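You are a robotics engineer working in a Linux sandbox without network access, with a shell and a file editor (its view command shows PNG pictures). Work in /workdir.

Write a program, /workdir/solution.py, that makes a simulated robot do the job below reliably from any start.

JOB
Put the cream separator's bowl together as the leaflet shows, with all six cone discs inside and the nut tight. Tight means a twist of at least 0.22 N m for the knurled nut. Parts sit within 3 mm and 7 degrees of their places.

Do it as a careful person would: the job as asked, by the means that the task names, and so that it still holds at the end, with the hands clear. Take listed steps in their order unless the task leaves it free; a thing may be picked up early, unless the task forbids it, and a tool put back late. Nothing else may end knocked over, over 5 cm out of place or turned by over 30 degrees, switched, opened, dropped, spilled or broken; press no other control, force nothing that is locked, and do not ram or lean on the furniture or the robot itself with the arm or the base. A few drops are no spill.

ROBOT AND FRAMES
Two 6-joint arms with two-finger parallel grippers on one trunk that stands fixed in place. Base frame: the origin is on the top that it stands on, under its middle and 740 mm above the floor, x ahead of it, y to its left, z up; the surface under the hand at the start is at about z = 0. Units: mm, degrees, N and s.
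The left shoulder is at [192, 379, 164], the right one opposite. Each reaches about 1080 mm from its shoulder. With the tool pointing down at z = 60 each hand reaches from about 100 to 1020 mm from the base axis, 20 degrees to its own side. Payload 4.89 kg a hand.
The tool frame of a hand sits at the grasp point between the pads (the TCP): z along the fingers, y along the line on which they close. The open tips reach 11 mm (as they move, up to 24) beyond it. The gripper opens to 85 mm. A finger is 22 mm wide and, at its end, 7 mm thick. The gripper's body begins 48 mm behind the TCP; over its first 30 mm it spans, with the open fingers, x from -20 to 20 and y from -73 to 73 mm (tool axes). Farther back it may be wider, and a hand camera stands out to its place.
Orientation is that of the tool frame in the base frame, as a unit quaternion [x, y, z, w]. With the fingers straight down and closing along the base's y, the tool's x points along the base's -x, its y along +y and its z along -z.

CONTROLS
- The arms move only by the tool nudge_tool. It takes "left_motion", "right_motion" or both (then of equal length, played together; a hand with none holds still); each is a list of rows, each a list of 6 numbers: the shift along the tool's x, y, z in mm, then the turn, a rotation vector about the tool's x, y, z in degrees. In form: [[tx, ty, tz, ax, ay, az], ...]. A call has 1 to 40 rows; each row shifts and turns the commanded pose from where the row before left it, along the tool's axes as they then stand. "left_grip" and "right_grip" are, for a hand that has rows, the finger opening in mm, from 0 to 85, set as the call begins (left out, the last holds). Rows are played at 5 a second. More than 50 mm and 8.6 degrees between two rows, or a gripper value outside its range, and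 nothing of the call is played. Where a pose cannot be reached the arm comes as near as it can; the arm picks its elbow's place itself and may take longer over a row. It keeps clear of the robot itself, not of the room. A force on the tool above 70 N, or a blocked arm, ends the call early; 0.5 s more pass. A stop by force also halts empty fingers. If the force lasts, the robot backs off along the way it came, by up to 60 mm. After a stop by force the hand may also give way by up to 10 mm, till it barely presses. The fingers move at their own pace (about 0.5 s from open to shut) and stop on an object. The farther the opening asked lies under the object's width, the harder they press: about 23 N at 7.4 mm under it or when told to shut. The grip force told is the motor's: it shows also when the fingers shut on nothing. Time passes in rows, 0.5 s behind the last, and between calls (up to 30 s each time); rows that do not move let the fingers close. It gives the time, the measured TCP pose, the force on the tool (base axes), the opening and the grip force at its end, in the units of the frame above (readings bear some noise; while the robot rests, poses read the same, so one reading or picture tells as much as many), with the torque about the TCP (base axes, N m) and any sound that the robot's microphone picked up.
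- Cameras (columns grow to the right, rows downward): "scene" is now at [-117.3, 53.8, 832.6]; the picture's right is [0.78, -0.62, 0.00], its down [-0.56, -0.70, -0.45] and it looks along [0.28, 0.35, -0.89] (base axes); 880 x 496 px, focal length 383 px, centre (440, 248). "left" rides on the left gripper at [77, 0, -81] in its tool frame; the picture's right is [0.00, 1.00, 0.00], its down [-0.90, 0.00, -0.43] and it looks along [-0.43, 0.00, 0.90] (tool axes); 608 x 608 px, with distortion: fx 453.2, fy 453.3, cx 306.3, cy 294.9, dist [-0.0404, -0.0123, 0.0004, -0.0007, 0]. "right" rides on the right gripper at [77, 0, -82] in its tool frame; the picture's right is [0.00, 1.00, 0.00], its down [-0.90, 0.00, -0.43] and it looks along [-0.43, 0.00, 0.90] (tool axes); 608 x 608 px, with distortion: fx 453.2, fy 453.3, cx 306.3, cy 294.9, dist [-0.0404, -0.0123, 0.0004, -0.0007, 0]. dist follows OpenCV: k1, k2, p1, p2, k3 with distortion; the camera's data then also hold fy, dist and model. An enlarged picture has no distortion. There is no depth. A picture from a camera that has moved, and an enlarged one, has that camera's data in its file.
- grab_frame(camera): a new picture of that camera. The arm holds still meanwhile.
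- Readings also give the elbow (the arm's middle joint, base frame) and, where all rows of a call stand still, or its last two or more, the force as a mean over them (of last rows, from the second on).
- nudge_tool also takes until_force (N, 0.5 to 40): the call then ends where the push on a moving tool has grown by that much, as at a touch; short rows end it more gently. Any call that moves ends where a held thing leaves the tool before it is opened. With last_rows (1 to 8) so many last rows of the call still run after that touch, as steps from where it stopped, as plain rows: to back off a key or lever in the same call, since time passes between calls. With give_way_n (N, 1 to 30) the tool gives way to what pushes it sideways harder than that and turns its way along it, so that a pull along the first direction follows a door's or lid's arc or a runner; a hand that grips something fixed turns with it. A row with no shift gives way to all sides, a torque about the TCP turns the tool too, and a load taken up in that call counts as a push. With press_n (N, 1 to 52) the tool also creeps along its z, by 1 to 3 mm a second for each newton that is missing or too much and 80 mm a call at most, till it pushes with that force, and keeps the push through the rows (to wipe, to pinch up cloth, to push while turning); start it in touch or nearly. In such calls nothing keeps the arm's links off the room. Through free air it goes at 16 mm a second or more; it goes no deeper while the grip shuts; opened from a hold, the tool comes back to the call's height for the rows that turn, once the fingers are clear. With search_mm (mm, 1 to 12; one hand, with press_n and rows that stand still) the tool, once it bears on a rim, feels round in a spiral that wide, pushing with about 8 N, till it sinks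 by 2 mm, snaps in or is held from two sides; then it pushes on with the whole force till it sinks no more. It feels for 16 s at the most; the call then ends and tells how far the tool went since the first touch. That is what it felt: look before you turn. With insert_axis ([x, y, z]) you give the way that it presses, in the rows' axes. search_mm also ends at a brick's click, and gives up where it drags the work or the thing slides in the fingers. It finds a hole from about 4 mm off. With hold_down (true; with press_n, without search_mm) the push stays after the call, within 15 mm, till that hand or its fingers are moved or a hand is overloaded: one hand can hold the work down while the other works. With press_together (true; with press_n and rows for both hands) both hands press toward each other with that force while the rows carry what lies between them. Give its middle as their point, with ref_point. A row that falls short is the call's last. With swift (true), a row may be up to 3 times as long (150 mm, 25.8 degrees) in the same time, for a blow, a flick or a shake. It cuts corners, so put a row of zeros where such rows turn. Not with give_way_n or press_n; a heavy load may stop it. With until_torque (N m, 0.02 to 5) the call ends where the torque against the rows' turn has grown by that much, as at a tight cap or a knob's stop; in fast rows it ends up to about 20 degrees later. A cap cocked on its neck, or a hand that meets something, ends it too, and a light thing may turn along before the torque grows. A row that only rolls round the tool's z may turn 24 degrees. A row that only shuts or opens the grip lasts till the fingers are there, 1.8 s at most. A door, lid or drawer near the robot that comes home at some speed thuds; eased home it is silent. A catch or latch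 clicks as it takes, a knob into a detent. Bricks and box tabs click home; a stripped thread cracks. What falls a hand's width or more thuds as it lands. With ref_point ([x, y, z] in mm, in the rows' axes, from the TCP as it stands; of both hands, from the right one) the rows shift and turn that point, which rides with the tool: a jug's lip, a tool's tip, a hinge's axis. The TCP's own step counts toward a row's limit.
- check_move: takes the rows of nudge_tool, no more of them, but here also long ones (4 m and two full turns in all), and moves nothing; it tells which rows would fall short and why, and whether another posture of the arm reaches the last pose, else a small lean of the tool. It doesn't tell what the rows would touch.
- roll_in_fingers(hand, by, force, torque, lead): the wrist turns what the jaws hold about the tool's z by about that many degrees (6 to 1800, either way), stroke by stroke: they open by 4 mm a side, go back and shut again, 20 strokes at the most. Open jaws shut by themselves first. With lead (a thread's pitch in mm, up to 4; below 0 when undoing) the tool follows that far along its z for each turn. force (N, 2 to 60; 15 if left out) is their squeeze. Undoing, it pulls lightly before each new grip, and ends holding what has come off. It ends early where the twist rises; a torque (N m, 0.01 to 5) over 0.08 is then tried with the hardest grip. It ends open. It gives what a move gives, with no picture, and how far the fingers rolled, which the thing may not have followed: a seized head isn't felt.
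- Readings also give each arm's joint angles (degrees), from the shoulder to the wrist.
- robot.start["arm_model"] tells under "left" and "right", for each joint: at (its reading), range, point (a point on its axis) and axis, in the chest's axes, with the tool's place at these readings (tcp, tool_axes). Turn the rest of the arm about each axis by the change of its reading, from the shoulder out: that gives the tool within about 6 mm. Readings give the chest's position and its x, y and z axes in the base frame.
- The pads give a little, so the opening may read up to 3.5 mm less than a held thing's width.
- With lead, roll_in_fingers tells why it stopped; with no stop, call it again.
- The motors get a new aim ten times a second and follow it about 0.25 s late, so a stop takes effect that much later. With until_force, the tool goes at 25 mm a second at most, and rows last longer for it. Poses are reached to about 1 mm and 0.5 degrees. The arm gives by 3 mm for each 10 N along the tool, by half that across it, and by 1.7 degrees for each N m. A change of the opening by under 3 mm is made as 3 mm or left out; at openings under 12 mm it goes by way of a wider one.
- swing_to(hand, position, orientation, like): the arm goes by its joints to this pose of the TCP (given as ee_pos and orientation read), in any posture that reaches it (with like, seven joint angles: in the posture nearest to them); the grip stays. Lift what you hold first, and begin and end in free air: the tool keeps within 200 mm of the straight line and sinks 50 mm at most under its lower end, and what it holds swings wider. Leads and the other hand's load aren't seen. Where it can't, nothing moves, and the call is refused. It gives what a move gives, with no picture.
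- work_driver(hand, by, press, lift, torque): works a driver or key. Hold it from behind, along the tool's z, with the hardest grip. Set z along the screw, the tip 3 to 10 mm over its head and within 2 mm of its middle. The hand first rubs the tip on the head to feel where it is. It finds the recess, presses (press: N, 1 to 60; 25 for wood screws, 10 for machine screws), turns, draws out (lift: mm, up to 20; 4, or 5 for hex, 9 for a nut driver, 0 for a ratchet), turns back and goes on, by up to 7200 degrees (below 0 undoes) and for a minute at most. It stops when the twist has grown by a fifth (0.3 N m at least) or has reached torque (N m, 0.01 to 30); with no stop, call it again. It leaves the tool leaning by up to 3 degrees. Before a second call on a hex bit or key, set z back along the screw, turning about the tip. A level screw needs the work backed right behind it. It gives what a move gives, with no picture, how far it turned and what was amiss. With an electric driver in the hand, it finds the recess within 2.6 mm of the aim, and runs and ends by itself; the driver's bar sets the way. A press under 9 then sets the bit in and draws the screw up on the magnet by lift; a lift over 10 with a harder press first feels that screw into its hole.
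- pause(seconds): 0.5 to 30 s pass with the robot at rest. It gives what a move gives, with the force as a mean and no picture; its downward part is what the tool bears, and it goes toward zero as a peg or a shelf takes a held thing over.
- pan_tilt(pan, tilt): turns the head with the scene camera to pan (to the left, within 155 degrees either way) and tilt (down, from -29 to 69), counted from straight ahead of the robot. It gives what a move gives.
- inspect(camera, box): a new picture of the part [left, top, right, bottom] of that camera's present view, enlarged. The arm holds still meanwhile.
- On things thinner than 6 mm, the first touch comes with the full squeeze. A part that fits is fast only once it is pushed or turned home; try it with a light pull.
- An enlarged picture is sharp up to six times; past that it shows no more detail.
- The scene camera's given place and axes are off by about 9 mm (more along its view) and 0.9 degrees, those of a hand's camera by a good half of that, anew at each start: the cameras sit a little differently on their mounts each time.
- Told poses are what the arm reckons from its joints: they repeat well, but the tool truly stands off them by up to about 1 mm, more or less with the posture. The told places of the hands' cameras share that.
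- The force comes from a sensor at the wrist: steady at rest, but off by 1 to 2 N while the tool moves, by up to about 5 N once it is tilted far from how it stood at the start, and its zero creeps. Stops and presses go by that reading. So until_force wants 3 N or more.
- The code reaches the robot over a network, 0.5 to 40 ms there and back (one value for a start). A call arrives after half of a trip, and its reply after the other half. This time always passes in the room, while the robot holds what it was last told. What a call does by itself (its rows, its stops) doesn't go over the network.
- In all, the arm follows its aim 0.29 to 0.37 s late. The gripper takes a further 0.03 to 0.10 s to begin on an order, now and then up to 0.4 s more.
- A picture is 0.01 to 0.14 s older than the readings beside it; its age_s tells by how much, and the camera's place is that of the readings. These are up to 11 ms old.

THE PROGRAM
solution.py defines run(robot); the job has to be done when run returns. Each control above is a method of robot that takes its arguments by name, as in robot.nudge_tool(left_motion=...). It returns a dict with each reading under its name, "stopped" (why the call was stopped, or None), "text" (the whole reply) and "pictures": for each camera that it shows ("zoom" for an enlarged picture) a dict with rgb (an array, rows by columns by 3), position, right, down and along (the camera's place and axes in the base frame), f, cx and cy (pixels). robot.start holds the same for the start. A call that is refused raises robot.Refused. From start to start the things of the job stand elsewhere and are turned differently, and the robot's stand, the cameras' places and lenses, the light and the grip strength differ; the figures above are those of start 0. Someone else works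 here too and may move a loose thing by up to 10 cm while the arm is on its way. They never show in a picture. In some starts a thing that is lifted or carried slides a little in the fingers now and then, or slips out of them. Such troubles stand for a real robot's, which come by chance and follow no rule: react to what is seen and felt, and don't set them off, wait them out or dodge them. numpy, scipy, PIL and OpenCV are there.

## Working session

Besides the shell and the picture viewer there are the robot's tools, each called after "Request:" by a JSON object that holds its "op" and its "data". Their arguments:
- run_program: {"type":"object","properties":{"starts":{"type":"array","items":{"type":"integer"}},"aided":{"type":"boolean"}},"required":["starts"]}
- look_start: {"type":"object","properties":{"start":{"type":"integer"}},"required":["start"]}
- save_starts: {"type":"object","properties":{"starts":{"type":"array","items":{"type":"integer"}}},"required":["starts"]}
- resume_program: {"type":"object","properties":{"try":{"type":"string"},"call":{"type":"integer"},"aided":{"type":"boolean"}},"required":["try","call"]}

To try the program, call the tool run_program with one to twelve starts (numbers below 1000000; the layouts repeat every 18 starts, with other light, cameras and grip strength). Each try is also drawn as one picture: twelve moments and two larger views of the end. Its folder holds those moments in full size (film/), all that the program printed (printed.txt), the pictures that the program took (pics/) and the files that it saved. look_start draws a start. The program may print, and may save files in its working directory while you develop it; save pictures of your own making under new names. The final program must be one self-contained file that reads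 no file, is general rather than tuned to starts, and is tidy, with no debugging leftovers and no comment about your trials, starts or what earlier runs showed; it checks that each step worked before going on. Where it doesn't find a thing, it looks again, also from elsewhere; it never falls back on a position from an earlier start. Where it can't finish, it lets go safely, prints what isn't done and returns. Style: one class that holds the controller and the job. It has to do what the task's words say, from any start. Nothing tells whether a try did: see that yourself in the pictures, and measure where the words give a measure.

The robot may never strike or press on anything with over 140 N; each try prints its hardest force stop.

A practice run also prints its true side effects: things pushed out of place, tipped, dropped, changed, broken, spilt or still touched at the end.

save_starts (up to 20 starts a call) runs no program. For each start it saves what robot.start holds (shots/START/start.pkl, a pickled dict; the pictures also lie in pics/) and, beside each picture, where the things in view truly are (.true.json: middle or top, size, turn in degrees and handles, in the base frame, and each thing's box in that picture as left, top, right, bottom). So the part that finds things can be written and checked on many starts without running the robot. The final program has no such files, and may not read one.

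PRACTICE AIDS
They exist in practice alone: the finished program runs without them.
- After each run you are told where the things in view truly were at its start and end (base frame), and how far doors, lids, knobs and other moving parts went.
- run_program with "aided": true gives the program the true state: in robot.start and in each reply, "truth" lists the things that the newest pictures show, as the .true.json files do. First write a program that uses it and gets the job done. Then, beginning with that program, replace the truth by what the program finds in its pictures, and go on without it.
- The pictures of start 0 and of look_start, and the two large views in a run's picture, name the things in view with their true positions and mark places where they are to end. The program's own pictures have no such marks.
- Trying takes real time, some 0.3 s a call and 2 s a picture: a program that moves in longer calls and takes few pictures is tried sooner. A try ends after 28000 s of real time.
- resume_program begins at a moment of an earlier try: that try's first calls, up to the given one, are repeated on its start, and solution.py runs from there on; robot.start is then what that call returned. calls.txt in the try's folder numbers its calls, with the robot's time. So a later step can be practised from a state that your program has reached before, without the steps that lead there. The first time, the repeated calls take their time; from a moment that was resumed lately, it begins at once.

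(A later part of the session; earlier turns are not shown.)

```bash
cd /workdir && ls && wc -l src/*.py && cat build.sh && cat src/p1_geo.py
```

```text
__pycache__
allfake.sh
bowl.py
build.sh
calib.pkl
debug.py
dev.py
e1.py
e2.py
e3.py
e4.py
ed.py
exp.py
exp2.py
exp3.py
fake.py
fsum.sh
geo.py
kin.py
layouts.pkl
lib.py
meas.py
mklayouts.py
mont.py
off.py
old
pics
res.pkl
runs
shots
solution.py
src
start0
stats.py
surv.py
t_col.py
t_fs.py
t_nut.py
views.pkl
vis.py
   82 src/p1_geo.py
  434 src/p2_vision.py
   69 src/p2b_room.py
  206 src/p3_arm.py
  974 src/p4_job.py
 1765 total
#!/bin/bash
# build.sh final -> solution.py is the finished program ; build.sh debug -> solution.py wraps it for aided runs
cd /workdir; cat src/p1_geo.py src/p2_vision.py src/p2b_room.py src/p3_arm.py src/p4_job.py > bowl.py
if [ "$1" = final ]; then cp bowl.py solution.py; else cat bowl.py debug.py > solution.py; fi
python3 -m py_compile solution.py
"""Puts a cream separator's bowl together with two arms: ring, carrier, six discs, top disc, hood and nut.

The parts are found by fitting their edges to the pictures. Each one is measured again in the fingers, set on the
spindle under a force guard and checked in its seat. Moves are planned round the room with a model of both arms.
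Units are mm, degrees and N; poses are 4x4 matrices in the base frame.
"""
from contextlib import suppress
from itertools import chain
from types import SimpleNamespace as Record

import cv2
import numpy as np
from scipy.optimize import least_squares
from scipy.sparse.csgraph import dijkstra
from scipy.spatial.distance import cdist
from scipy.spatial.transform import Rotation

# ------------------------------------------------------------------------------------------------------ geometry

UP = np.array([0.0, 0.0, 1.0])


def frame(position=(0, 0, 0), turn=(0, 0, 0)):
    """A pose from a position and a rotation vector."""
    pose = np.eye(4)
    pose[:3, :3] = Rotation.from_rotvec(turn, degrees=True).as_matrix()
    pose[:3, 3] = position
    return pose


def upright(position, yaw=0.0):
    return frame(position, (0, 0, yaw))


def raised(pose, height):
    return frame(height * UP) @ pose


def apply(pose, points):
    return points @ pose[:3, :3].T + pose[:3, 3]


def inverse(pose):
    return np.linalg.inv(pose)


def turn_of(pose):
    return Rotation.from_matrix(pose[:3, :3]).as_rotvec(degrees=True)


def yaw_of(pose):
    return np.degrees(np.arctan2(pose[1, 0], pose[0, 0]))


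def lean_of(pose):
    return np.degrees(np.arccos(np.clip(pose[2, 2], -1, 1)))


def apart(first, second):
    """The level distance between two poses."""
    return np.linalg.norm(first[:2, 3] - second[:2, 3])


def heading(degrees):
    """Level unit vectors for these azimuths."""
    angle = np.radians(degrees)
    return np.stack([np.cos(angle), np.sin(angle), 0 * angle], axis=-1)


def unit(vectors):
    return vectors / (np.linalg.norm(vectors, axis=-1, keepdims=True) + 1e-12)


def wrap(angle, period=360.0):
    return (angle + period / 2) % period - period / 2


def grid(*axes):
    """Every combination of the values along the axes, one to a row."""
    return np.stack(np.meshgrid(*axes, indexing='ij'), axis=-1).reshape(-1, len(axes)).astype(float)
```

```bash
cd /workdir && cat src/p2_vision.py
```

```text
# ----------------------------------------------------------------------------------------------------- the parts

CELL = 0.25   # grain of the parts' cross sections


def turned_part(name, colour, section, rims, face, limbs=(), hexagons=(), tilts=(0, -15, -25), rests=(0,),
                lying=90, reversible=False, **grip):
    """A part with its cross section (radius, height), of whose corners the rims show as circles and the limbs as
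    outlines up to the next corner. Hexagons are (apothem, height); face is a circle that shows the colour."""
    solid = np.zeros((int(110 / CELL), int(45 / CELL)), np.uint8)
    cv2.fillPoly(solid, [np.round(np.array(section) / CELL).astype(np.int32)], 1)
    radius, height = np.max(section, axis=0)
    bulk = [(np.nonzero(solid[int(low / CELL):])[1].max() * CELL, low + height / 4) for low in height * np.arange(4) / 4]
    return Record(name=name, colour=colour, face=face, hexagons=hexagons, radius=radius, height=height, bulk=bulk,
                  rims=[section[i] for i in rims], limbs=[(section[i], section[i + 1]) for i in limbs],
                  section=np.array(section), solid=cv2.erode(solid, np.ones((3, 3), np.uint8)),
                  tilts=tilts, rests=rests, lying=lying, reversible=reversible, **grip)


def altered(part, **changes):
    return Record(**{**vars(part), **changes})


# Handling: a part is taken at its point `hold`, where it is `width` thick, `depth` back from the fingertips and with
# the tool at one of the `tilts`. `rests` are the heights at which it may wait on the bench, and `lying` is its lean
# when it lies on its side. A `reversible` part looks the same either way up.
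BASE = turned_part(
    'base', 'steel', [(0, 0), (43, 0), (43, 13.8), (33.5, 14), (33.5, 19), (31.3, 24), (5.8, 24), (5.8, 101.5),
                      (5, 103), (0, 103)], rims=[2, 3, 5, 8], limbs=[6], face=(20, 24),
    hold=(0, 0, 60), depth=12, width=12)
RING = turned_part(
    'sealing ring', 'red', [(34.1, 0), (42, 0), (42, 4.4), (41.4, 5), (34.1, 5)], rims=[0, 2, 4], face=(38, 5),
    hold=(0, 38, 2.0), depth=3.2, width=8, tilts=(45,), rests=(14, 0), reversible=True)
CARRIER = turned_part(
    'disc carrier', 'brass', [(6.5, 0), (29, 0), (29, 1.4), (14.8, 17), (9.4, 17), (9.4, 45), (7.8, 49), (6.5, 49)],
    rims=[2, 3, 7], limbs=[2], hexagons=[(7.8, 49), (9.5, 17)], face=(22, 9.2),
    hold=(0, 0, 34.5), depth=12, width=19, lying=114)
DISC = turned_part(
    'cone disc', 'steel', [(28, 0), (31, 0), (31, 2), (16, 19.1), (9.9, 19.1), (9.9, 16), (15, 16)],
    rims=[2, 3], limbs=[2], hexagons=[(9.9, 19.1)], face=(23.5, 10.6),
    hold=(0, 0, 1), depth=4, width=62, rests=(27, 12, 0))
TOP_DISC = turned_part(
    'top disc', 'blue', [(28, 0), (31, 0), (31, 2), (16, 19.2), (15, 19.2), (15, 32.5), (14.5, 33), (11.7, 33),
                         (11.7, 16)], rims=[2, 5, 7], limbs=[2, 4], face=(23.5, 10.6),
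    hold=(0, 0, 27), depth=6, width=30, lying=117)
HOOD = turned_part(
    'hood', 'steel', [(35, 0), (42, 0), (42, 3.1), (37.8, 3.1), (37.8, 36), (20.4, 56), (20.4, 71), (19.5, 72),
                      (6.7, 72), (6.7, 67), (18, 56), (35, 35)], rims=[2, 4, 5, 6, 8], limbs=[3, 4, 5], face=(13, 72),
    hold=(0, 0, 64.5), depth=7.5, width=41, lying=97)
NUT = turned_part(
    'nut', 'brass', [(6.3, 0), (17, 0.5), (17.3, 13.5), (16.4, 15), (6.3, 15)], rims=[1, 3, 4], face=(11, 15),
    hold=(0, 0, 9), depth=6, width=34, reversible=True)
PARTS = (BASE, RING, CARRIER, DISC, TOP_DISC, HOOD, NUT)

# The leaflet's steps: each part with the height of its foot in the finished bowl.
STEPS = [(RING, 14.0), (CARRIER, 24.0), *((DISC, 26.0 + 3.8 * index) for index in range(6)), (TOP_DISC, 49.0),
         (HOOD, 19.0), (NUT, 91.0)]
LEAFLET = Record(half_width=210.0, half_depth=97.0, height=265.0, lean=np.radians(30))


def tip_reach(opening):
    """How far the fingertips stand out beyond the TCP at this opening."""
    return np.sqrt(57.0 ** 2 - (opening / 2 - 5) ** 2) - 32


def bowl_after(count):
    """The base with the parts of the first steps on it, as one part."""
    bowl = altered(BASE)
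    for part, foot in STEPS[:count]:
        bowl.rims = bowl.rims + [(r, z + foot) for r, z in part.rims]
        bowl.limbs = bowl.limbs + [((r0, z0 + foot), (r1, z1 + foot)) for (r0, z0), (r1, z1) in part.limbs]
        bowl.bulk = bowl.bulk + [(r, top + foot) for r, top in part.bulk]
        bowl.solid = bowl.solid | np.roll(part.solid, round(foot / CELL), axis=0)
        bowl.hold = (0, 0, np.clip(foot + part.height + 14, bowl.hold[2], 100))
        if part is RING or part is HOOD:
            bowl.colour, bowl.face = part.colour, (part.face[0], part.face[1] + foot)
    return bowl


BOWLS = [bowl_after(count) for count in range(len(STEPS) + 1)]


def guide_of(bowl, part):
    """The bowl with only the edges of what guides a part on: the carrier's hexagon for a disc, else the spindle."""
    if part is DISC:
        return altered(bowl, rims=[(6.5, 73)], limbs=[], hexagons=[(7.8, 73), (9.5, 69)])
    return altered(bowl, rims=BASE.rims[-1:], limbs=BASE.limbs)


def with_all_edges(part):
    """The part with those edges too that show only when it doesn't stand upright."""
    corners = [tuple(corner) for corner in part.section if corner[0] > 0]
    limbs = [(low, high) for low, high in zip(corners, corners[1:]) if high[1] > low[1] + 4]
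    return altered(part, rims=corners, limbs=limbs)


def surface_of(part):
    """The corners of a part's cross section, turned once round its axis."""
    return heading(np.arange(0, 361, 15))[:, None] * part.section[:, :1] + part.section[:, 1:] * UP


def turned_over(part, pose):
    return pose @ frame(part.height * UP, (180, 0, 0))


def has_fallen(pose):
    return lean_of(pose) > 20


def middle_of(part, pose):
    return apply(pose, part.height / 2 * UP)


def heights_of(part, pose):
    """The heights of a part's lowest and highest points."""
    radii, along = part.section.T
    centres, spread = pose[2, 3] + along * pose[2, 2], radii * np.hypot(*pose[2, :2])
    return (centres - spread).min(), (centres + spread).max()


def cylinders_round(part, pose):
    """Standing cylinders (x, y, radius, top) that enclose a part."""
    x, y, _ = middle_of(part, pose)
    if has_fallen(pose):
        return [(x, y, np.hypot(part.radius, part.height / 2), heights_of(part, pose)[1])]
    return [(x, y, radius, pose[2, 3] + top) for radius, top in part.bulk]


def stand_under(part, pose):
    """Standing cylinders that enclose the board, and for a disc the peg, on which a part waits."""
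    x, y, height = pose[:3, 3]
    if part.rests[0] == 0 or abs(height - part.rests[0]) > 3 or has_fallen(pose):
        return []
    return [(x, y, 62, 13), (x, y, 14, 47)] if part is DISC else [(x, y, 62, 13)]


def spheres_round(part, pose):
    """Spheres (x, y, z, radius) round the foot of a part."""
    centres = apply(pose, (part.radius - 6) * heading(np.arange(0, 360, 45)) + 8 * UP)
    return np.c_[centres, np.full(8, 12.0)]


def gap_to_leaflet(points, pose):
    """The gap to the leaflet: a board that leans back, along its pose's y, over its foot plate."""
    across, depth, height = np.moveaxis(apply(inverse(pose), points), -1, 0)
    face = height * np.sin(LEAFLET.lean) - (depth + LEAFLET.half_depth) * np.cos(LEAFLET.lean)
    return np.max([abs(across) - LEAFLET.half_width, face, depth - LEAFLET.half_depth, height - LEAFLET.height], axis=0)


# -------------------------------------------------------------------------------------------------------- vision

def make_view(picture, pose=None, tool=None, opening=None):
    """A picture with its camera's pose and, for a hand's camera, with that hand's pose and opening."""
    if pose is None:
        pose = np.eye(4)
        pose[:3] = np.c_[picture['right'], picture['down'], picture['along'], picture['position']]
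    image = picture['rgb'].astype(np.float32)
    gain = 90 / max(np.median(image), 40)
    image *= gain
    return Record(image=image, smooth=cv2.GaussianBlur(image, (0, 0), 0.8), size=np.array(image.shape[1::-1]),
                  pose=pose, f=picture['f'], centre=np.array([picture['cx'], picture['cy']]) - 0.5,
                  glare=245 * gain, tool=tool, opening=opening, fields={})


def project(view, points):
    local = (points - view.pose[:3, 3]) @ view.pose[:3, :3]
    return local[..., :2] / np.maximum(local[..., 2:], 1e-3) * view.f + view.centre


def pixels_per_mm(view, point):
    return view.f / max((point - view.pose[:3, 3]) @ view.pose[:3, 2], 1.0)


def in_picture(view, points, border=4):
    pixels = project(view, points)
    return np.all((pixels > border) & (pixels < view.size - 1 - border), axis=-1)


def pick(view, layer, points):
    """The values of a picture-sized layer where the points show."""
    pixels = np.rint(project(view, points).clip(0, view.size - 1)).astype(int)
    return layer[pixels[..., 1], pixels[..., 0]]


def behind_spheres(eye, points, centres, radii):
    """Which points the spheres hide from the eye."""
    rays, depths, hidden = unit(points - eye), np.linalg.norm(points - eye, axis=1), np.zeros(len(points), bool)
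    for centre, radius in zip(centres - eye, radii):
        along = rays @ centre
        hidden |= (centre @ centre - along ** 2 < radius ** 2) & (along > 0) & (along < depths)
    return hidden


def in_sight(view, points, solids):
    """Which points the camera sees past the solids (pairs of part and pose) and past its own fingers."""
    eye = view.pose[:3, 3]
    seen = in_picture(view, points)
    rays = points[:, None] + unit(eye - points)[:, None] * np.arange(1.0, 130, 0.8)[:, None]
    for part, pose in solids:
        local = apply(inverse(pose), rays)
        column = (np.hypot(local[..., 0], local[..., 1]) / CELL + 0.5).astype(int)
        row = np.floor(local[..., 2] / CELL + 0.5).astype(int)
        rows, columns = part.solid.shape
        seen &= ~((row > 0) & part.solid[row.clip(0, rows - 1), column.clip(0, columns - 1)]).any(axis=1)
    if view.tool is not None:
        depths = np.minimum(np.arange(60.0, 150, 2), np.linalg.norm(points - eye, axis=1)[:, None])
        x, y, z = np.moveaxis(apply(inverse(view.tool), eye + unit(points - eye)[:, None] * depths[..., None]), -1, 0)
        out, back = abs(y) - view.opening / 2, tip_reach(view.opening) - z
        seen &= ~((abs(x) < 13) & (back > -2) & (out > -1) & (out < 10 + 0.6 * back)).any(axis=1)
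    return seen


def outline(part, eye, spacing):
    """Points and tangents along a part's edges as seen from the eye, all in the part's own frame."""
    points, tangents = [], []
    for radius, height in part.rims:
        angles = np.linspace(0, 360, int(12 + 22 * np.sqrt(radius) / spacing), endpoint=False)
        points.append(radius * heading(angles) + height * UP)
        tangents.append(heading(angles + 90))
    for apothem, height in part.hexagons:
        angles, along = grid(np.arange(0, 360, 60), np.linspace(-0.45, 0.45, 2 + int(8 / spacing))).T
        points.append(apothem * (heading(angles) + along[:, None] * heading(angles + 90)) + height * UP)
        tangents.append(heading(angles + 90))
    for (r0, z0), (r1, z1) in part.limbs:
        cosine = (r0 + (r1 - r0) / (z1 - z0) * (eye[2] - z0)) / (np.hypot(*eye[:2]) + 1e-9)
        if abs(cosine) < 0.9:
            for side in heading(np.degrees(np.arctan2(eye[1], eye[0]) + np.arccos(cosine) * np.array([-1, 1]))):
                low, high = r0 * side + z0 * UP, r1 * side + z1 * UP
                shares = np.linspace(0.15, 0.85, 2 + int((z1 - z0) / spacing / 3))[:, None]
                points.append(low + shares * (high - low))
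                tangents.append(0 * shares + unit(high - low))
    return np.vstack(points), np.vstack(tangents)


def edges_in_sight(view, part, pose, others=(), spacing=1.5):
    """The visible edge points of a part, in its own frame, with their normals in the picture."""
    points, tangents = outline(part, apply(inverse(pose), view.pose[:3, 3]), spacing)
    seen = in_sight(view, apply(pose, points), [(part, pose), *others])
    points, tangents = points[seen], tangents[seen]
    along = unit(project(view, apply(pose, points + 0.1 * tangents)) - project(view, apply(pose, points)))
    return points, along[:, ::-1] * [1, -1]


def edge_field(view, blur):
    """Per pixel, the direction of the colour edge as a doubled angle, of length near 1 where it is distinct."""
    blur = max(1, round(blur))
    if blur not in view.fields:
        image = cv2.GaussianBlur(view.image, (0, 0), max(0.6, blur / 3))
        gx, gy = cv2.Scharr(image, -1, 1, 0) / 32, cv2.Scharr(image, -1, 0, 1) / 32
        xx, yy, xy = (cv2.GaussianBlur(g.sum(axis=2), (0, 0), blur) for g in (gx * gx, gy * gy, gx * gy))
        view.fields[blur] = (xx - yy + 2j * xy) / (xx + yy + 6.0 / blur)
    return view.fields[blur]


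def match(view, part, typical, poses, tolerance, others=()):
    """How well a part's edges, chosen for a typical pose, lie on edges of the picture at each of the poses."""
    points, normals = edges_in_sight(view, part, typical, others, spacing=max(1.5, 2 * tolerance))
    field = edge_field(view, tolerance * pixels_per_mm(view, typical[:3, 3]))
    wanted = (normals[:, 0] - 1j * normals[:, 1]) ** 2 / max(len(points), 1)
    return np.concatenate([pick(view, field, points @ some[:, :3, :3].transpose(0, 2, 1) + some[:, None, :3, 3]) @ wanted
                           for some in np.array_split(poses, 1 + len(poses) // 1000)]).real


def nearest_edges(view, pixels, normals, reach):
    """For each pixel, the offset along its normal to the likeliest edge, and that edge's contrast."""
    offsets = np.arange(-np.ceil(reach) - 2, np.ceil(reach) + 2.1, 0.5)
    samples = (pixels[:, None] + normals[:, None] * offsets[:, None]).astype(np.float32)
    profile = cv2.remap(view.smooth, samples, None, cv2.INTER_LINEAR, borderMode=cv2.BORDER_REPLICATE)
    slope = np.linalg.norm(profile[:, 4:] - profile[:, :-4], axis=2) / 2
    before, here, after = slope[:, :-2], slope[:, 1:-1], slope[:, 2:]
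    peaks = np.where((here >= before) & (here > after), here, 0)
    best = (np.sqrt(peaks.clip(0, 25)) * np.exp(-0.7 * (offsets[3:-3] / reach) ** 2)).argmax(axis=1)
    before, here, after, contrast = (values[np.arange(len(best)), best] for values in (before, here, after, peaks))
    shift = 0.25 * (before - after) / np.minimum(before - 2 * here + after, -1e-6)
    return offsets[3:-3][best] + shift.clip(-0.5, 0.5), contrast


def refine(view, part, pose, free, others=(), reaches=(2.0, 1.2, 0.7, 0.45, 0.45)):
    """Fits the free ones of a part's three shifts and three turns to the edges; gives its pose and the share met."""
    ways = np.eye(6)[list(free)]
    nudges = [frame(0.01 * way[:3], 0.01 * way[3:]) for way in ways]
    for reach in reaches:
        if reach >= min(1.0, reaches[0]):
            points, normals = edges_in_sight(view, part, pose, others)
        if len(points) < 25:
            return pose, 0.0
        scale = pixels_per_mm(view, pose[:3, 3])
        pixels = project(view, apply(pose, points))
        offsets, contrast = nearest_edges(view, pixels, normals, max(1.5, reach * scale))
        slopes = np.stack([((project(view, apply(pose @ nudge, points)) - pixels) * normals).sum(axis=1) / 0.01
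                           for nudge in nudges], axis=1)
        step = np.zeros(len(ways))
        for _ in range(4):
            weights = contrast / (contrast + 4) / (1 + ((offsets - slopes @ step) / max(0.6, 0.4 * reach * scale)) ** 2)
            step = np.linalg.solve(slopes.T * weights @ slopes + 0.02 * scale ** 2 * np.eye(len(ways)),
                                   slopes.T * weights @ offsets)
        pose = pose @ frame(step @ ways[:, :3], step @ ways[:, 3:])
    met = (abs(offsets - slopes @ step) < max(0.7, 0.25 * scale)) & (contrast > 2.0)
    return pose, float(met.mean())


def fit(view, part, guess, spread, others=(), pivot=(0, 0, 0)):
    """The part's best pose within spread (three shifts, two turns about the pivot) of a guess, and its support."""
    free = list(np.flatnonzero(spread))
    draws = np.random.default_rng(0).uniform(-1, 1, (3000, 5)) * spread
    draws[0] = 0
    changes = np.tile(np.eye(4), (len(draws), 1, 1))
    changes[:, :3, :3] = Rotation.from_rotvec(np.c_[draws[:, 3:], np.zeros(len(draws))], degrees=True).as_matrix()
    changes[:, :3, 3] = draws[:, :3] + pivot - changes[:, :3, :3] @ np.array(pivot, float)
    poses = guess @ changes
    scores = match(view, part, guess, poses, 1.2, others)
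    fits = [refine(view, part, pose, free, others) for pose in (guess, *poses[np.argsort(-scores)[:2]])]
    pose, support = max(fits, key=lambda result: result[1])
    if part.hexagons:
        spun = [pose @ upright((0, 0, 0), yaw) for yaw in range(-30, 30, 3)]
        pose = max(spun, key=lambda trial: match(view, part, trial, trial[None], 0.3, others)[0])
        pose, support = refine(view, part, pose, free + [5], others, reaches=(0.8, 0.5, 0.4, 0.4))
    return pose, support


def could_be(view, part, colours):
    """Which of a picture's colours could be the part's. Metal may mirror or glare."""
    red, green, blue = np.moveaxis(colours, -1, 0)
    glaring = (green > view.glare) & (blue < view.glare)
    return {'blue': blue > 1.25 * red, 'red': red > 1.9 * green, 'steel': (0.75 * blue < red) & (red < 2.0 * blue),
            'brass': (1.7 * blue < red) & (red < 1.9 * green) | glaring}[part.colour]


def has_colour(view, part, pose, others=()):
    """Whether the picture shows the part's colour where its face would be."""
    points = apply(pose, part.face[0] * heading(np.arange(0, 360, 15)) + part.face[1] * UP)
    seen = points[in_sight(view, points, [(part, pose), *others])]
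    return len(seen) > 0 and could_be(view, part, np.median(pick(view, view.smooth, seen), axis=0))


def likeness(view, part, pose, others=()):
    return match(view, part, pose, pose[None], 0.6, others)[0]


def points_under(view, pixels, heights):
    """The points at these heights that show at these pixels."""
    eye, rays = view.pose[:3, 3], np.c_[(pixels - view.centre) / view.f, np.ones(len(pixels))] @ view.pose[:3, :3].T
    return eye + rays * ((heights - eye[2]) / np.minimum(rays[:, 2], -0.3))[:, None]


def poses_at(places, stance=np.eye(4)):
    poses = np.tile(stance, (len(places), 1, 1))
    poses[:, :3, 3] += places
    return poses


def peaks_of(values, reach, least):
    """The flat indices of a table's local maxima, highest first."""
    peaks = np.flatnonzero((values == cv2.dilate(values, np.ones((reach, reach)))) & (values > least))
    return peaks[np.argsort(-values.flat[peaks])]


def detect(view, parts):
    """The parts that may stand upright in a picture, best first, as records of part, pose and score."""
    found = []
    for part in parts:
        extent = np.vstack([part.radius * heading(np.arange(0, 360, 45)), part.height * UP])
        for height in part.rests:
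            step = max(2.0, 3.0 * pixels_per_mm(view, points_under(view, view.centre[None], height)[0]))
            columns, rows = np.arange(0, view.size[0], step), np.arange(0, view.size[1], step)
            poses = poses_at(points_under(view, grid(columns, rows), height))
            typical = poses[len(columns) // 2 * len(rows) + len(rows) // 2]
            scores = match(view, part, typical, poses, 2.0).reshape(len(columns), len(rows))
            for pose in poses[peaks_of(scores, 11, 0.35)[:10]]:
                if in_picture(view, apply(pose, extent)).all() and has_colour(view, part, pose):
                    pose = refine(view, part, pose, (0, 1), reaches=(3.0, 2.0, 1.0, 0.7))[0]
                    doubt = 0.0 if height == part.rests[0] else 0.06
                    found.append(Record(part=part, pose=pose, score=likeness(view, part, pose) - doubt))
    return sorted(found, key=lambda thing: -thing.score)


def colour_mask(view, part):
    """Where a picture plainly shows a part's colour, and not that of the stands, the bench or the robot."""
    red, green, blue = np.moveaxis(view.smooth, -1, 0)
    plain = {'blue': blue > 1.8 * red, 'red': red > 2.2 * blue, 'steel': green > 120,
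             'brass': (green > 2 * blue) | (green > view.glare)}
    return could_be(view, part, view.smooth) & plain[part.colour]


def patches_of(view, part):
    """The places over the bench where a picture shows patches of about a part's colour and size, clearest first."""
    size = 0.75 * part.radius * pixels_per_mm(view, points_under(view, view.centre[None], 20)[0]) / 4
    mask = cv2.resize(colour_mask(view, part).astype(np.float32), None, fx=0.25, fy=0.25, interpolation=cv2.INTER_AREA)
    contrast = cv2.GaussianBlur(mask, (0, 0), size) - cv2.GaussianBlur(mask, (0, 0), 2 * size)
    rows, columns = np.unravel_index(peaks_of(contrast, 5, 0.025), contrast.shape)
    return points_under(view, 4 * np.c_[columns, rows] + 1.5, 20)


def overlap(view, part, pose):
    """How well a part's silhouette agrees with the patch of its colour in a picture, from 0 to 1."""
    corners = np.rint(project(view, apply(pose, surface_of(part))).clip(-1e4, 1e4)).astype(np.int32)
    silhouette, mask = np.zeros(view.size[::-1], np.uint8), colour_mask(view, part)
    for before, after in zip(corners, corners[1:]):
        for index in range(len(before)):
            cv2.fillConvexPoly(silhouette, np.array([before[index - 1], before[index], after[index], after[index - 1]]), 1)
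    around = cv2.dilate(silhouette, np.ones((1 + 2 * int(5 * pixels_per_mm(view, pose[:3, 3])),) * 2, np.uint8))
    return (silhouette & mask).sum() / max((silhouette | around & mask).sum(), 1)


def agreement(view, part, pose):
    """How well a picture bears a pose out by edges and colour; one that is much out of sight or afloat counts less."""
    shown = in_sight(view, apply(pose, surface_of(part).reshape(-1, 3)), ()).mean()
    afloat = max(heights_of(part, pose)[0] - 25, 0) / 100
    return (likeness(view, with_all_edges(part), pose) + overlap(view, part, pose)) / 2 * min(shown + 0.15, 1) - afloat


def slid_to(view, pose, rise):
    """The pose slid along the camera's line of sight, so that it stands this much higher."""
    ray = pose[:3, 3] - view.pose[:3, 3]
    return frame(rise * ray / ray[2]) @ pose


def fit_any_way(view, part, place):
    """The part as it may lie near a place, any way up, on the bench or on something: a record like detect's."""
    shape = with_all_edges(part)
    offsets = grid(*[np.linspace(-0.4, 0.4, 9) * part.radius] * 2, (0, 12, 26, 42))
    pixels, trials = project(view, place) + offsets[:, :2] * pixels_per_mm(view, place), []
    for lean in range(0, 91 if part.reversible else 181, 10):
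        for azimuth in np.linspace(0, 360, 1 + int(30 * np.sin(np.radians(lean))), endpoint=False):
            stance = frame(turn=lean * heading(azimuth)) @ frame(-part.height / 2 * UP)
            poses = poses_at(points_under(view, pixels, offsets[:, 2] - heights_of(part, stance)[0]), stance)
            scores = match(view, shape, poses[len(poses) // 2], poses, 2.0)
            trials.append((scores.max(), poses[scores.argmax()]))
    poses = [refine(view, shape, pose, range(5), reaches=(3.0, 3.0, 2.0, 1.2, 0.7, 0.45))[0]
             for _, pose in sorted(trials, key=lambda trial: -trial[0])[:16]]
    pose = max(poses, key=lambda pose: agreement(view, part, pose))
    lowest = heights_of(part, pose)[0]
    return Record(part=part, pose=slid_to(view, pose, -lowest * (lowest < 6)), score=agreement(view, part, pose))
```

```bash
cd /workdir && cat src/p2b_room.py src/p3_arm.py
```

```text
def bench_masks(view, cells, centres, radii):
    """Which ground cells show bare bench top and which show something else; those behind the spheres are neither."""
    shown = in_picture(view, cells)
    shown[shown] = ~behind_spheres(view.pose[:3, 3], cells[shown], centres, radii)
    colours = pick(view, view.smooth, cells)
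    bench = np.median(colours[shown & (cells[:, 0] > 0) & (np.linalg.norm(cells, axis=1) < 330)], axis=0)
    ratio = np.log((colours + 5) / (bench + 5))
    bare = (abs(ratio.mean(axis=1)) < 0.45) & (np.ptp(ratio, axis=1) < 0.2)
    return shown & bare, shown & ~bare


def find_sides(views, centres, radii):
    """The bench's four sides, from wide pictures: each one's outward normal, its offset and whether it is a wall."""
    step = 8.0
    axis = np.arange(-900, 1400, step)
    cells = grid(axis, axis, [0])
    bare, other = np.any([bench_masks(view, cells, centres, radii) for view in views], axis=0).reshape(2, len(axis), -1)
    top = cv2.morphologyEx(bare.astype(np.uint8), cv2.MORPH_OPEN, np.ones((7, 7), np.uint8))
    labels = cv2.connectedComponents(top)[1].ravel()
    top = (labels == np.bincount(labels[(labels > 0) & (np.linalg.norm(cells, axis=1) < 400)]).argmax())
    rim = cells[top & (cv2.dilate((other & ~bare).astype(np.uint8), np.ones((3, 3), np.uint8)).ravel() > 0)]

    def straightness(azimuth):
        return sum((np.histogram(rim @ normal, np.arange(-2000, 2000, 12.0))[0] ** 2.0).sum()
                   for normal in heading(azimuth + np.array([0, 90])))

    sides = []
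    for normal in heading(max(np.arange(0, 90, 0.5), key=straightness) + np.arange(0, 360, 90)):
        offsets = np.arange(*np.percentile(cells[top] @ normal, [90, 100]), 4.0)
        counts = (abs(rim @ normal - offsets[:, None]) < 10).sum(axis=1)
        offset, robot = offsets[counts.argmax()] + step / 2, max(normal @ place for place in SHOULDER.values())
        sides.append(Record(normal=normal, offset=max(offset, robot + 70),
                            wall=counts.max() >= 30 and offset > robot + 165))
    return sides


def find_leaflet(views, centres, radii):
    """The pose of the standing leaflet, a bright sheet with bare bench along its foot, and how well it fits."""
    across, rise = grid(np.linspace(-0.93, 0.93, 9), [0.06, 0.25, 0.5, 0.75, 0.94]).T
    beside, low = grid([-1.08, 1.08], [0.03, 0.12, 0.22, 0.32]).T
    across, rise = np.r_[across, beside, np.linspace(-0.95, 0.95, 10)], np.r_[rise, low, np.full(10, -0.05)]
    heights = rise * LEAFLET.height
    marks = np.c_[across * LEAFLET.half_width, heights * np.tan(LEAFLET.lean) - LEAFLET.half_depth, heights]
    paper = (abs(across) < 1) & (rise > 0)
    layers = []
    for view in views:
        rays = np.c_[(grid(*map(np.arange, view.size)) - view.centre) / view.f, np.ones(view.size.prod())]
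        hidden = behind_spheres(np.zeros(3), 5000 * rays[::4], apply(inverse(view.pose), centres), radii).repeat(4)
        brightness = np.log(cv2.medianBlur(view.smooth.min(axis=2), 5) + 5)
        bench = np.median(pick(view, brightness, grid(np.arange(80, 400, 20), np.arange(-100, 250, 20), [0])))
        layers.append((2 * (brightness - bench - 0.6)).clip(-1, 1) * ~hidden.reshape(view.size).T)

    def scores(trials):
        facing = heading(trials[:, 2])[:, None]
        points = marks[:, :1] * facing + marks[:, 1:2] * np.cross(UP, facing) + marks[:, 2:] * UP
        points[..., :2] += trials[:, None, :2]
        values = np.mean([pick(view, layer, points) * in_picture(view, points) for view, layer in zip(views, layers)], 0)
        return (values[:, paper].mean(axis=1) - values[:, ~paper].mean(axis=1)) / 2

    trials = grid(np.arange(0, 900, 16), np.arange(-500, 700, 16), np.arange(-30, 31, 5))
    trials[:, 2] += np.degrees(np.arctan2(trials[:, 1], trials[:, 0]))
    trials = np.vstack([trials - [0, 0, turn] for turn in (90, 150)])
    best = trials[np.concatenate([scores(some) for some in np.array_split(trials, 20)]).argmax()]
    trials = best + grid(np.arange(-20, 21, 4), np.arange(-20, 21, 4), np.arange(-6, 7))
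    values = scores(trials)
    x, y, yaw = trials[values > values.max() - 0.01].mean(axis=0)
    return upright((x, y, 0), yaw), values.max()


# ------------------------------------------------------------------------------------------------------ the arms

HANDS = ('right', 'left')
SIDE = {'right': 1.0, 'left': -1.0}
OTHER = {'right': 'left', 'left': 'right'}
SHOULDER = {hand: np.array([60.0, -420.0 * SIDE[hand], 164.0]) for hand in HANDS}
UPPER_ARM, FOREARM, WRIST_OFFSET, WRIST_LINK, HAND_LENGTH = 425.0, 392.0, 134.0, 100.0, 242.0
JOINT_LOW = np.array([-166.0, -90.0, 14.0, -60.0, 30.0, -168.0])
JOINT_HIGH = np.array([166.0, 105.0, 158.0, 265.0, 150.0, 168.0])
JOINT_LEVER = np.array([9.0, 9.0, 7.0, 4.0, 4.0, 1.5])   # about how many mm the hand goes for a degree
CAMERA_MOUNT = frame((77, 0, -81.4), (0, -25.5, 0)) @ frame(turn=(0, 0, 90))
FROM_BELOW = 97.0   # the tilt from which the tool comes at a part from its foot's side, and takes it by the rim

# What the robot keeps its arms off: standing cylinders (x, y, radius, top), and spheres up the head's mast.
MAST_FOOT = [(0, 0, 60, 45), (0, 0, 42, 125)]
MAST = np.vstack([np.linspace((0, 0, 110, 24), (-160, 0, 800, 22), 28), [(-140, 0, 830, 90)]])
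COLUMN = {hand: [(*SHOULDER[hand][:2], radius, top) for radius, top in ((106, 60), (81, 200), (62, 235))]
          for hand in HANDS}
BODY = MAST_FOOT + COLUMN['right'] + COLUMN['left']

# Where the groups begin in the list of an arm's spheres.
FOREARM_FROM, WRIST_FROM, HAND_FROM, FINGERS_FROM = 16, 24, 38, 42


def pointing_down(position, yaw, tilt=0.0):
    """A tool pose whose camera looks toward the azimuth yaw; tilt leans the camera over the fingertips."""
    return upright(position, yaw) @ frame(turn=(0, 180 + tilt, 0))


def solve_mount(tools, sightings):
    """A camera's pose on its hand, from where it saw one point of the bench top at each of the tool's poses.
    Also gives that point and the mean error."""
    def errors(unknown):
        mount = CAMERA_MOUNT @ frame(unknown[:3], unknown[3:6])
        misses = np.array([apply(inverse(tool @ mount), unknown[6:]) for tool in tools]) - sightings
        return misses - 0.6 * unit(sightings) * (misses * unit(sightings)).sum(axis=1, keepdims=True)

    prior = np.r_[np.full(3, 0.05), np.full(3, 0.5), 0, 0, 3.0]
    guess = np.r_[np.zeros(6), apply(tools[0] @ CAMERA_MOUNT, sightings[0])]
    unknown = least_squares(lambda unknown: np.r_[errors(unknown).ravel(), prior * unknown], guess).x
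    return CAMERA_MOUNT @ frame(unknown[:3], unknown[3:6]), unknown[6:], np.linalg.norm(errors(unknown), axis=1).mean()


def width_at(part, tilt):
    return 2 * part.radius if abs(tilt) > FROM_BELOW else part.width


def regrips_needed(part, tilt):
    """How often a part that is taken at this tilt has to be set down and taken anew before it can be stood upright."""
    return 1 * (abs(tilt) > FROM_BELOW) + (abs(tilt) > part.lying + 57)


def grip_on(part, yaw, tilt):
    """The tool's pose in the frame of a part that it holds. Tilted fingers take it near their lower corner."""
    if abs(tilt) > FROM_BELOW:
        by_the_rim = altered(part, hold=(0, 0, part.height - 1), depth=7, width=width_at(part, tilt))
        return turned_over(part, np.eye(4)) @ grip_on(by_the_rim, yaw, wrap(tilt - 180))
    shift = ((11 - part.depth) * np.clip(tilt / 45, -1, 1), 0, part.depth - tip_reach(part.width))
    return upright((0, 0, 0), yaw) @ pointing_down(part.hold, 0, tilt) @ frame(shift)


def tilt_of(tool):
    """How far a tool leans its camera over the fingertips."""
    return np.degrees(np.arctan2(tool[2, 0], -tool[2, 2]))


def lowest_tip(tool, opening):
    """The height of the fingertips' lowest corner."""
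    return apply(tool, grid([-11, 11], [-opening / 2 - 7, opening / 2 + 7], [tip_reach(opening)]))[:, 2].min()


def linkage(hand, joints):
    """The joints' places and axes and the tool's poses, for rows of six joint angles."""
    swing, lift, bend, pitch, roll, spin = np.radians(np.atleast_2d(joints)).T[:, :, None]
    out = heading(np.degrees(SIDE[hand] * swing[:, 0]))
    inward = SIDE[hand] * np.cross(UP, out)
    elbow = SHOULDER[hand] + UPPER_ARM * (np.sin(lift) * out + np.cos(lift) * UP)
    wrist = elbow + FOREARM * (np.sin(lift + bend) * out + np.cos(lift + bend) * UP)
    droop = lift + bend - pitch
    link = np.cos(droop) * out - np.sin(droop) * UP
    z = np.cos(roll) * inward - np.sin(roll) * (np.sin(droop) * out + np.cos(droop) * UP)
    x = -np.cos(spin) * link - SIDE[hand] * np.sin(spin) * np.cross(z, link)
    knuckle = wrist + WRIST_OFFSET * inward + WRIST_LINK * link
    tool = np.tile(np.eye(4), (len(out), 1, 1))
    tool[:, :3] = np.stack([x, np.cross(z, x), z, knuckle + HAND_LENGTH * z], axis=-1)
    return Record(inward=inward, elbow=elbow, wrist=wrist, link=link, knuckle=knuckle, tool=tool,
                  reach=((knuckle - SHOULDER[hand]) * out).sum(axis=1))


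def joints_for(hand, tool):
    """The elbow-up joint angles that reach a tool pose, or NaNs."""
    x, y, z, position = tool[:3].T
    knuckle = position - HAND_LENGTH * z - SHOULDER[hand]
    with np.errstate(invalid='ignore'):
        swing = SIDE[hand] * np.arctan2(knuckle[1], knuckle[0]) - np.arcsin(WRIST_OFFSET / np.hypot(*knuckle[:2]))
        out = heading(np.degrees(SIDE[hand] * swing))
        inward = SIDE[hand] * np.cross(UP, out)
        link = unit(SIDE[hand] * np.cross(z, inward))
        wrist = knuckle - WRIST_LINK * link
        ahead, above = wrist @ out, wrist[2]
        bend = np.arccos((ahead ** 2 + above ** 2 - UPPER_ARM ** 2 - FOREARM ** 2) / (2 * UPPER_ARM * FOREARM))
        lift = np.arctan2(ahead, above) - np.arctan2(FOREARM * np.sin(bend), UPPER_ARM + FOREARM * np.cos(bend))
        pitch = lift + bend - np.arctan2(-link[2], link @ out)
        spin = SIDE[hand] * np.arctan2(y @ link, -x @ link)
        return np.degrees([wrap(swing, 2 * np.pi), lift, bend, pitch, np.arccos(z @ inward), spin])


def spin_of(hand, tool):
    """How far the wrist is rolled from its middle at a tool pose, clockwise as seen from behind the tool."""
    return SIDE[hand] * joints_for(hand, tool)[5]


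def within_limits(joints):
    return np.all((joints > JOINT_LOW) & (joints < JOINT_HIGH), axis=-1)


def postures_between(start, end, stride=14.0):
    """Joint angles along the straight way between two postures, about a stride of the hand apart."""
    return np.linspace(start, end, 2 + int(np.linalg.norm((end - start) * JOINT_LEVER) / stride))


def stations_of(hand):
    """Postures to travel by and to wait in: with the hand down over the bench, or drawn up over its column."""
    places = np.random.default_rng(0).uniform((-280, -420, 170), (700, 700, 400), (950, 3))
    down = [joints_for(hand, pointing_down(place, 0)) for place in places if np.hypot(*place[:2]) < 720]
    drawn_up = [(swing, lift, bend, lift + bend, 90, 0) for swing in range(-160, 161, 16)
                for lift, bend in ((-12, 30), (-30, 90))]
    stations = np.vstack([down, drawn_up]) * [1, 1, 1, 1, 1, 0]
    return stations[within_limits(stations) & (stations[:, 1] > -35)]


def postures_near(hand, tool, random):
    """Postures with the tool shifted and turned from a pose, at about the same height."""
    changes = random.uniform((-260, -260, 10, -100), (260, 260, 30, 100), (150, 4))
    return [joints_for(hand, upright(tool[:3, 3] + change[:3], change[3]) @ frame(-tool[:3, 3]) @ tool)
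            for change in changes]


def hand_spheres(opening, load=()):
    """Spheres (x, y, z, radius) in the tool frame: camera and side box, then palm, fingers and the load's."""
    half, tip = opening / 2, tip_reach(opening)
    fingers = [(x, side * y, z, radius) for side in (-1, 1) for x, y, z, radius in (
        (-6, half + 3, tip - 5, 7), (6, half + 3, tip - 5, 7), (0, half + 7, tip - 22, 14),
        (0, half + 10, tip - 44, 19), (0, 30 + half / 2, -66, 23))]
    return np.array([(80, 0, -92, 27), (52, 0, -104, 18), (-39, 0, -80, 23), (-39, 0, -105, 23), (0, 0, -76, 32),
                     *fingers, *load], float)


def arm_spheres(hand, joints, on_hand):
    """Centres (a row of them for each row of joint angles) and radii of spheres that enclose an arm with room."""
    arm = linkage(hand, joints)
    shoulder, inward, z = SHOULDER[hand], arm.inward, arm.tool[:, :3, 2]
    outer_wrist = arm.wrist + WRIST_OFFSET * inward
    links = [(shoulder + 110 * inward, shoulder + 160 * inward, 2, 68),
             (shoulder + 138 * inward, arm.elbow + 138 * inward, 10, 62),
             (arm.elbow + 160 * inward, arm.elbow + 10 * inward, 4, 70),
             (0.9 * arm.elbow + 0.1 * arm.wrist + 7 * inward, arm.wrist + 7 * inward, 8, 54),
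             (arm.wrist - 25 * inward, outer_wrist, 5, 52),
             (outer_wrist - 25 * arm.link, arm.knuckle, 4, 52),
             (arm.knuckle - 25 * z, arm.knuckle + 135 * z, 5, 48)]
    centres = [np.linspace(start, end, count, axis=1) for start, end, count, _ in links]
    centres.append(on_hand[:, :3] @ arm.tool[:, :3, :3].transpose(0, 2, 1) + arm.tool[:, None, :3, 3])
    radii = [np.full(count, radius) for _, _, count, radius in links] + [on_hand[:, 3]]
    return np.concatenate(centres, axis=1), np.concatenate(radii)


def gap_to_spheres(centres, others, radii):
    flat = centres.reshape(-1, 3)
    gaps = [(cdist(some, others) - radii).min(axis=1) for some in np.array_split(flat, 1 + len(flat) // 500)]
    return np.concatenate(gaps).reshape(centres.shape[:-1])


def gap_to_cylinders(centres, cylinders):
    cylinders = np.array(cylinders, float).reshape(-1, 4)
    flat = centres.reshape(-1, 3)
    beside, above = cdist(flat[:, :2], cylinders[:, :2]) - cylinders[:, 2], flat[:, 2:] - cylinders[:, 3]
    gaps = np.hypot(beside.clip(0), above.clip(0)) + np.maximum(beside, above).clip(None, 0)
    return gaps.min(axis=1, initial=1e3).reshape(centres.shape[:-1])


def gap_to_itself(centres, radii):
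    """For each sphere of the wrist and hand, the gap to the links that it can fold against."""
    gaps = np.full(centres.shape[:2], 1e3)
    for first, links in ((WRIST_FROM + 9, slice(0, FOREARM_FROM - 4)), (HAND_FROM, slice(0, WRIST_FROM))):
        between = np.linalg.norm(centres[:, first:, None] - centres[:, None, links], axis=3) - radii[links] - 24
        gaps[:, first:] = between.min(axis=2)
    return gaps


def gap_to_wall(centres, side):
    """The gap to a wall, to the shelf that it may carry and, for wrist and hand, to that shelf's brackets."""
    out, height = side.offset - centres @ side.normal, centres[..., 2]
    brackets = 0.57 * out - 0.82 * (height - 540)
    brackets[:, :WRIST_FROM] = 1e3
    return np.minimum(out - 45, np.maximum(out - 260, np.minimum(705 - height, brackets)))


def rows_between(start, end, twist):
    """Rows for nudge_tool that take the tool along the straight line between two poses."""
    change = inverse(start) @ end
    turn = turn_of(change)
    count = int(np.ceil(max(np.linalg.norm(change[:3, 3]) / 47, np.linalg.norm(turn) / twist, 1e-3)))
    return [[*(frame(turn=-turn * index / count)[:3, :3] @ change[:3, 3] / count).tolist(), *(turn / count).tolist()]
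            for index in range(count)]
```

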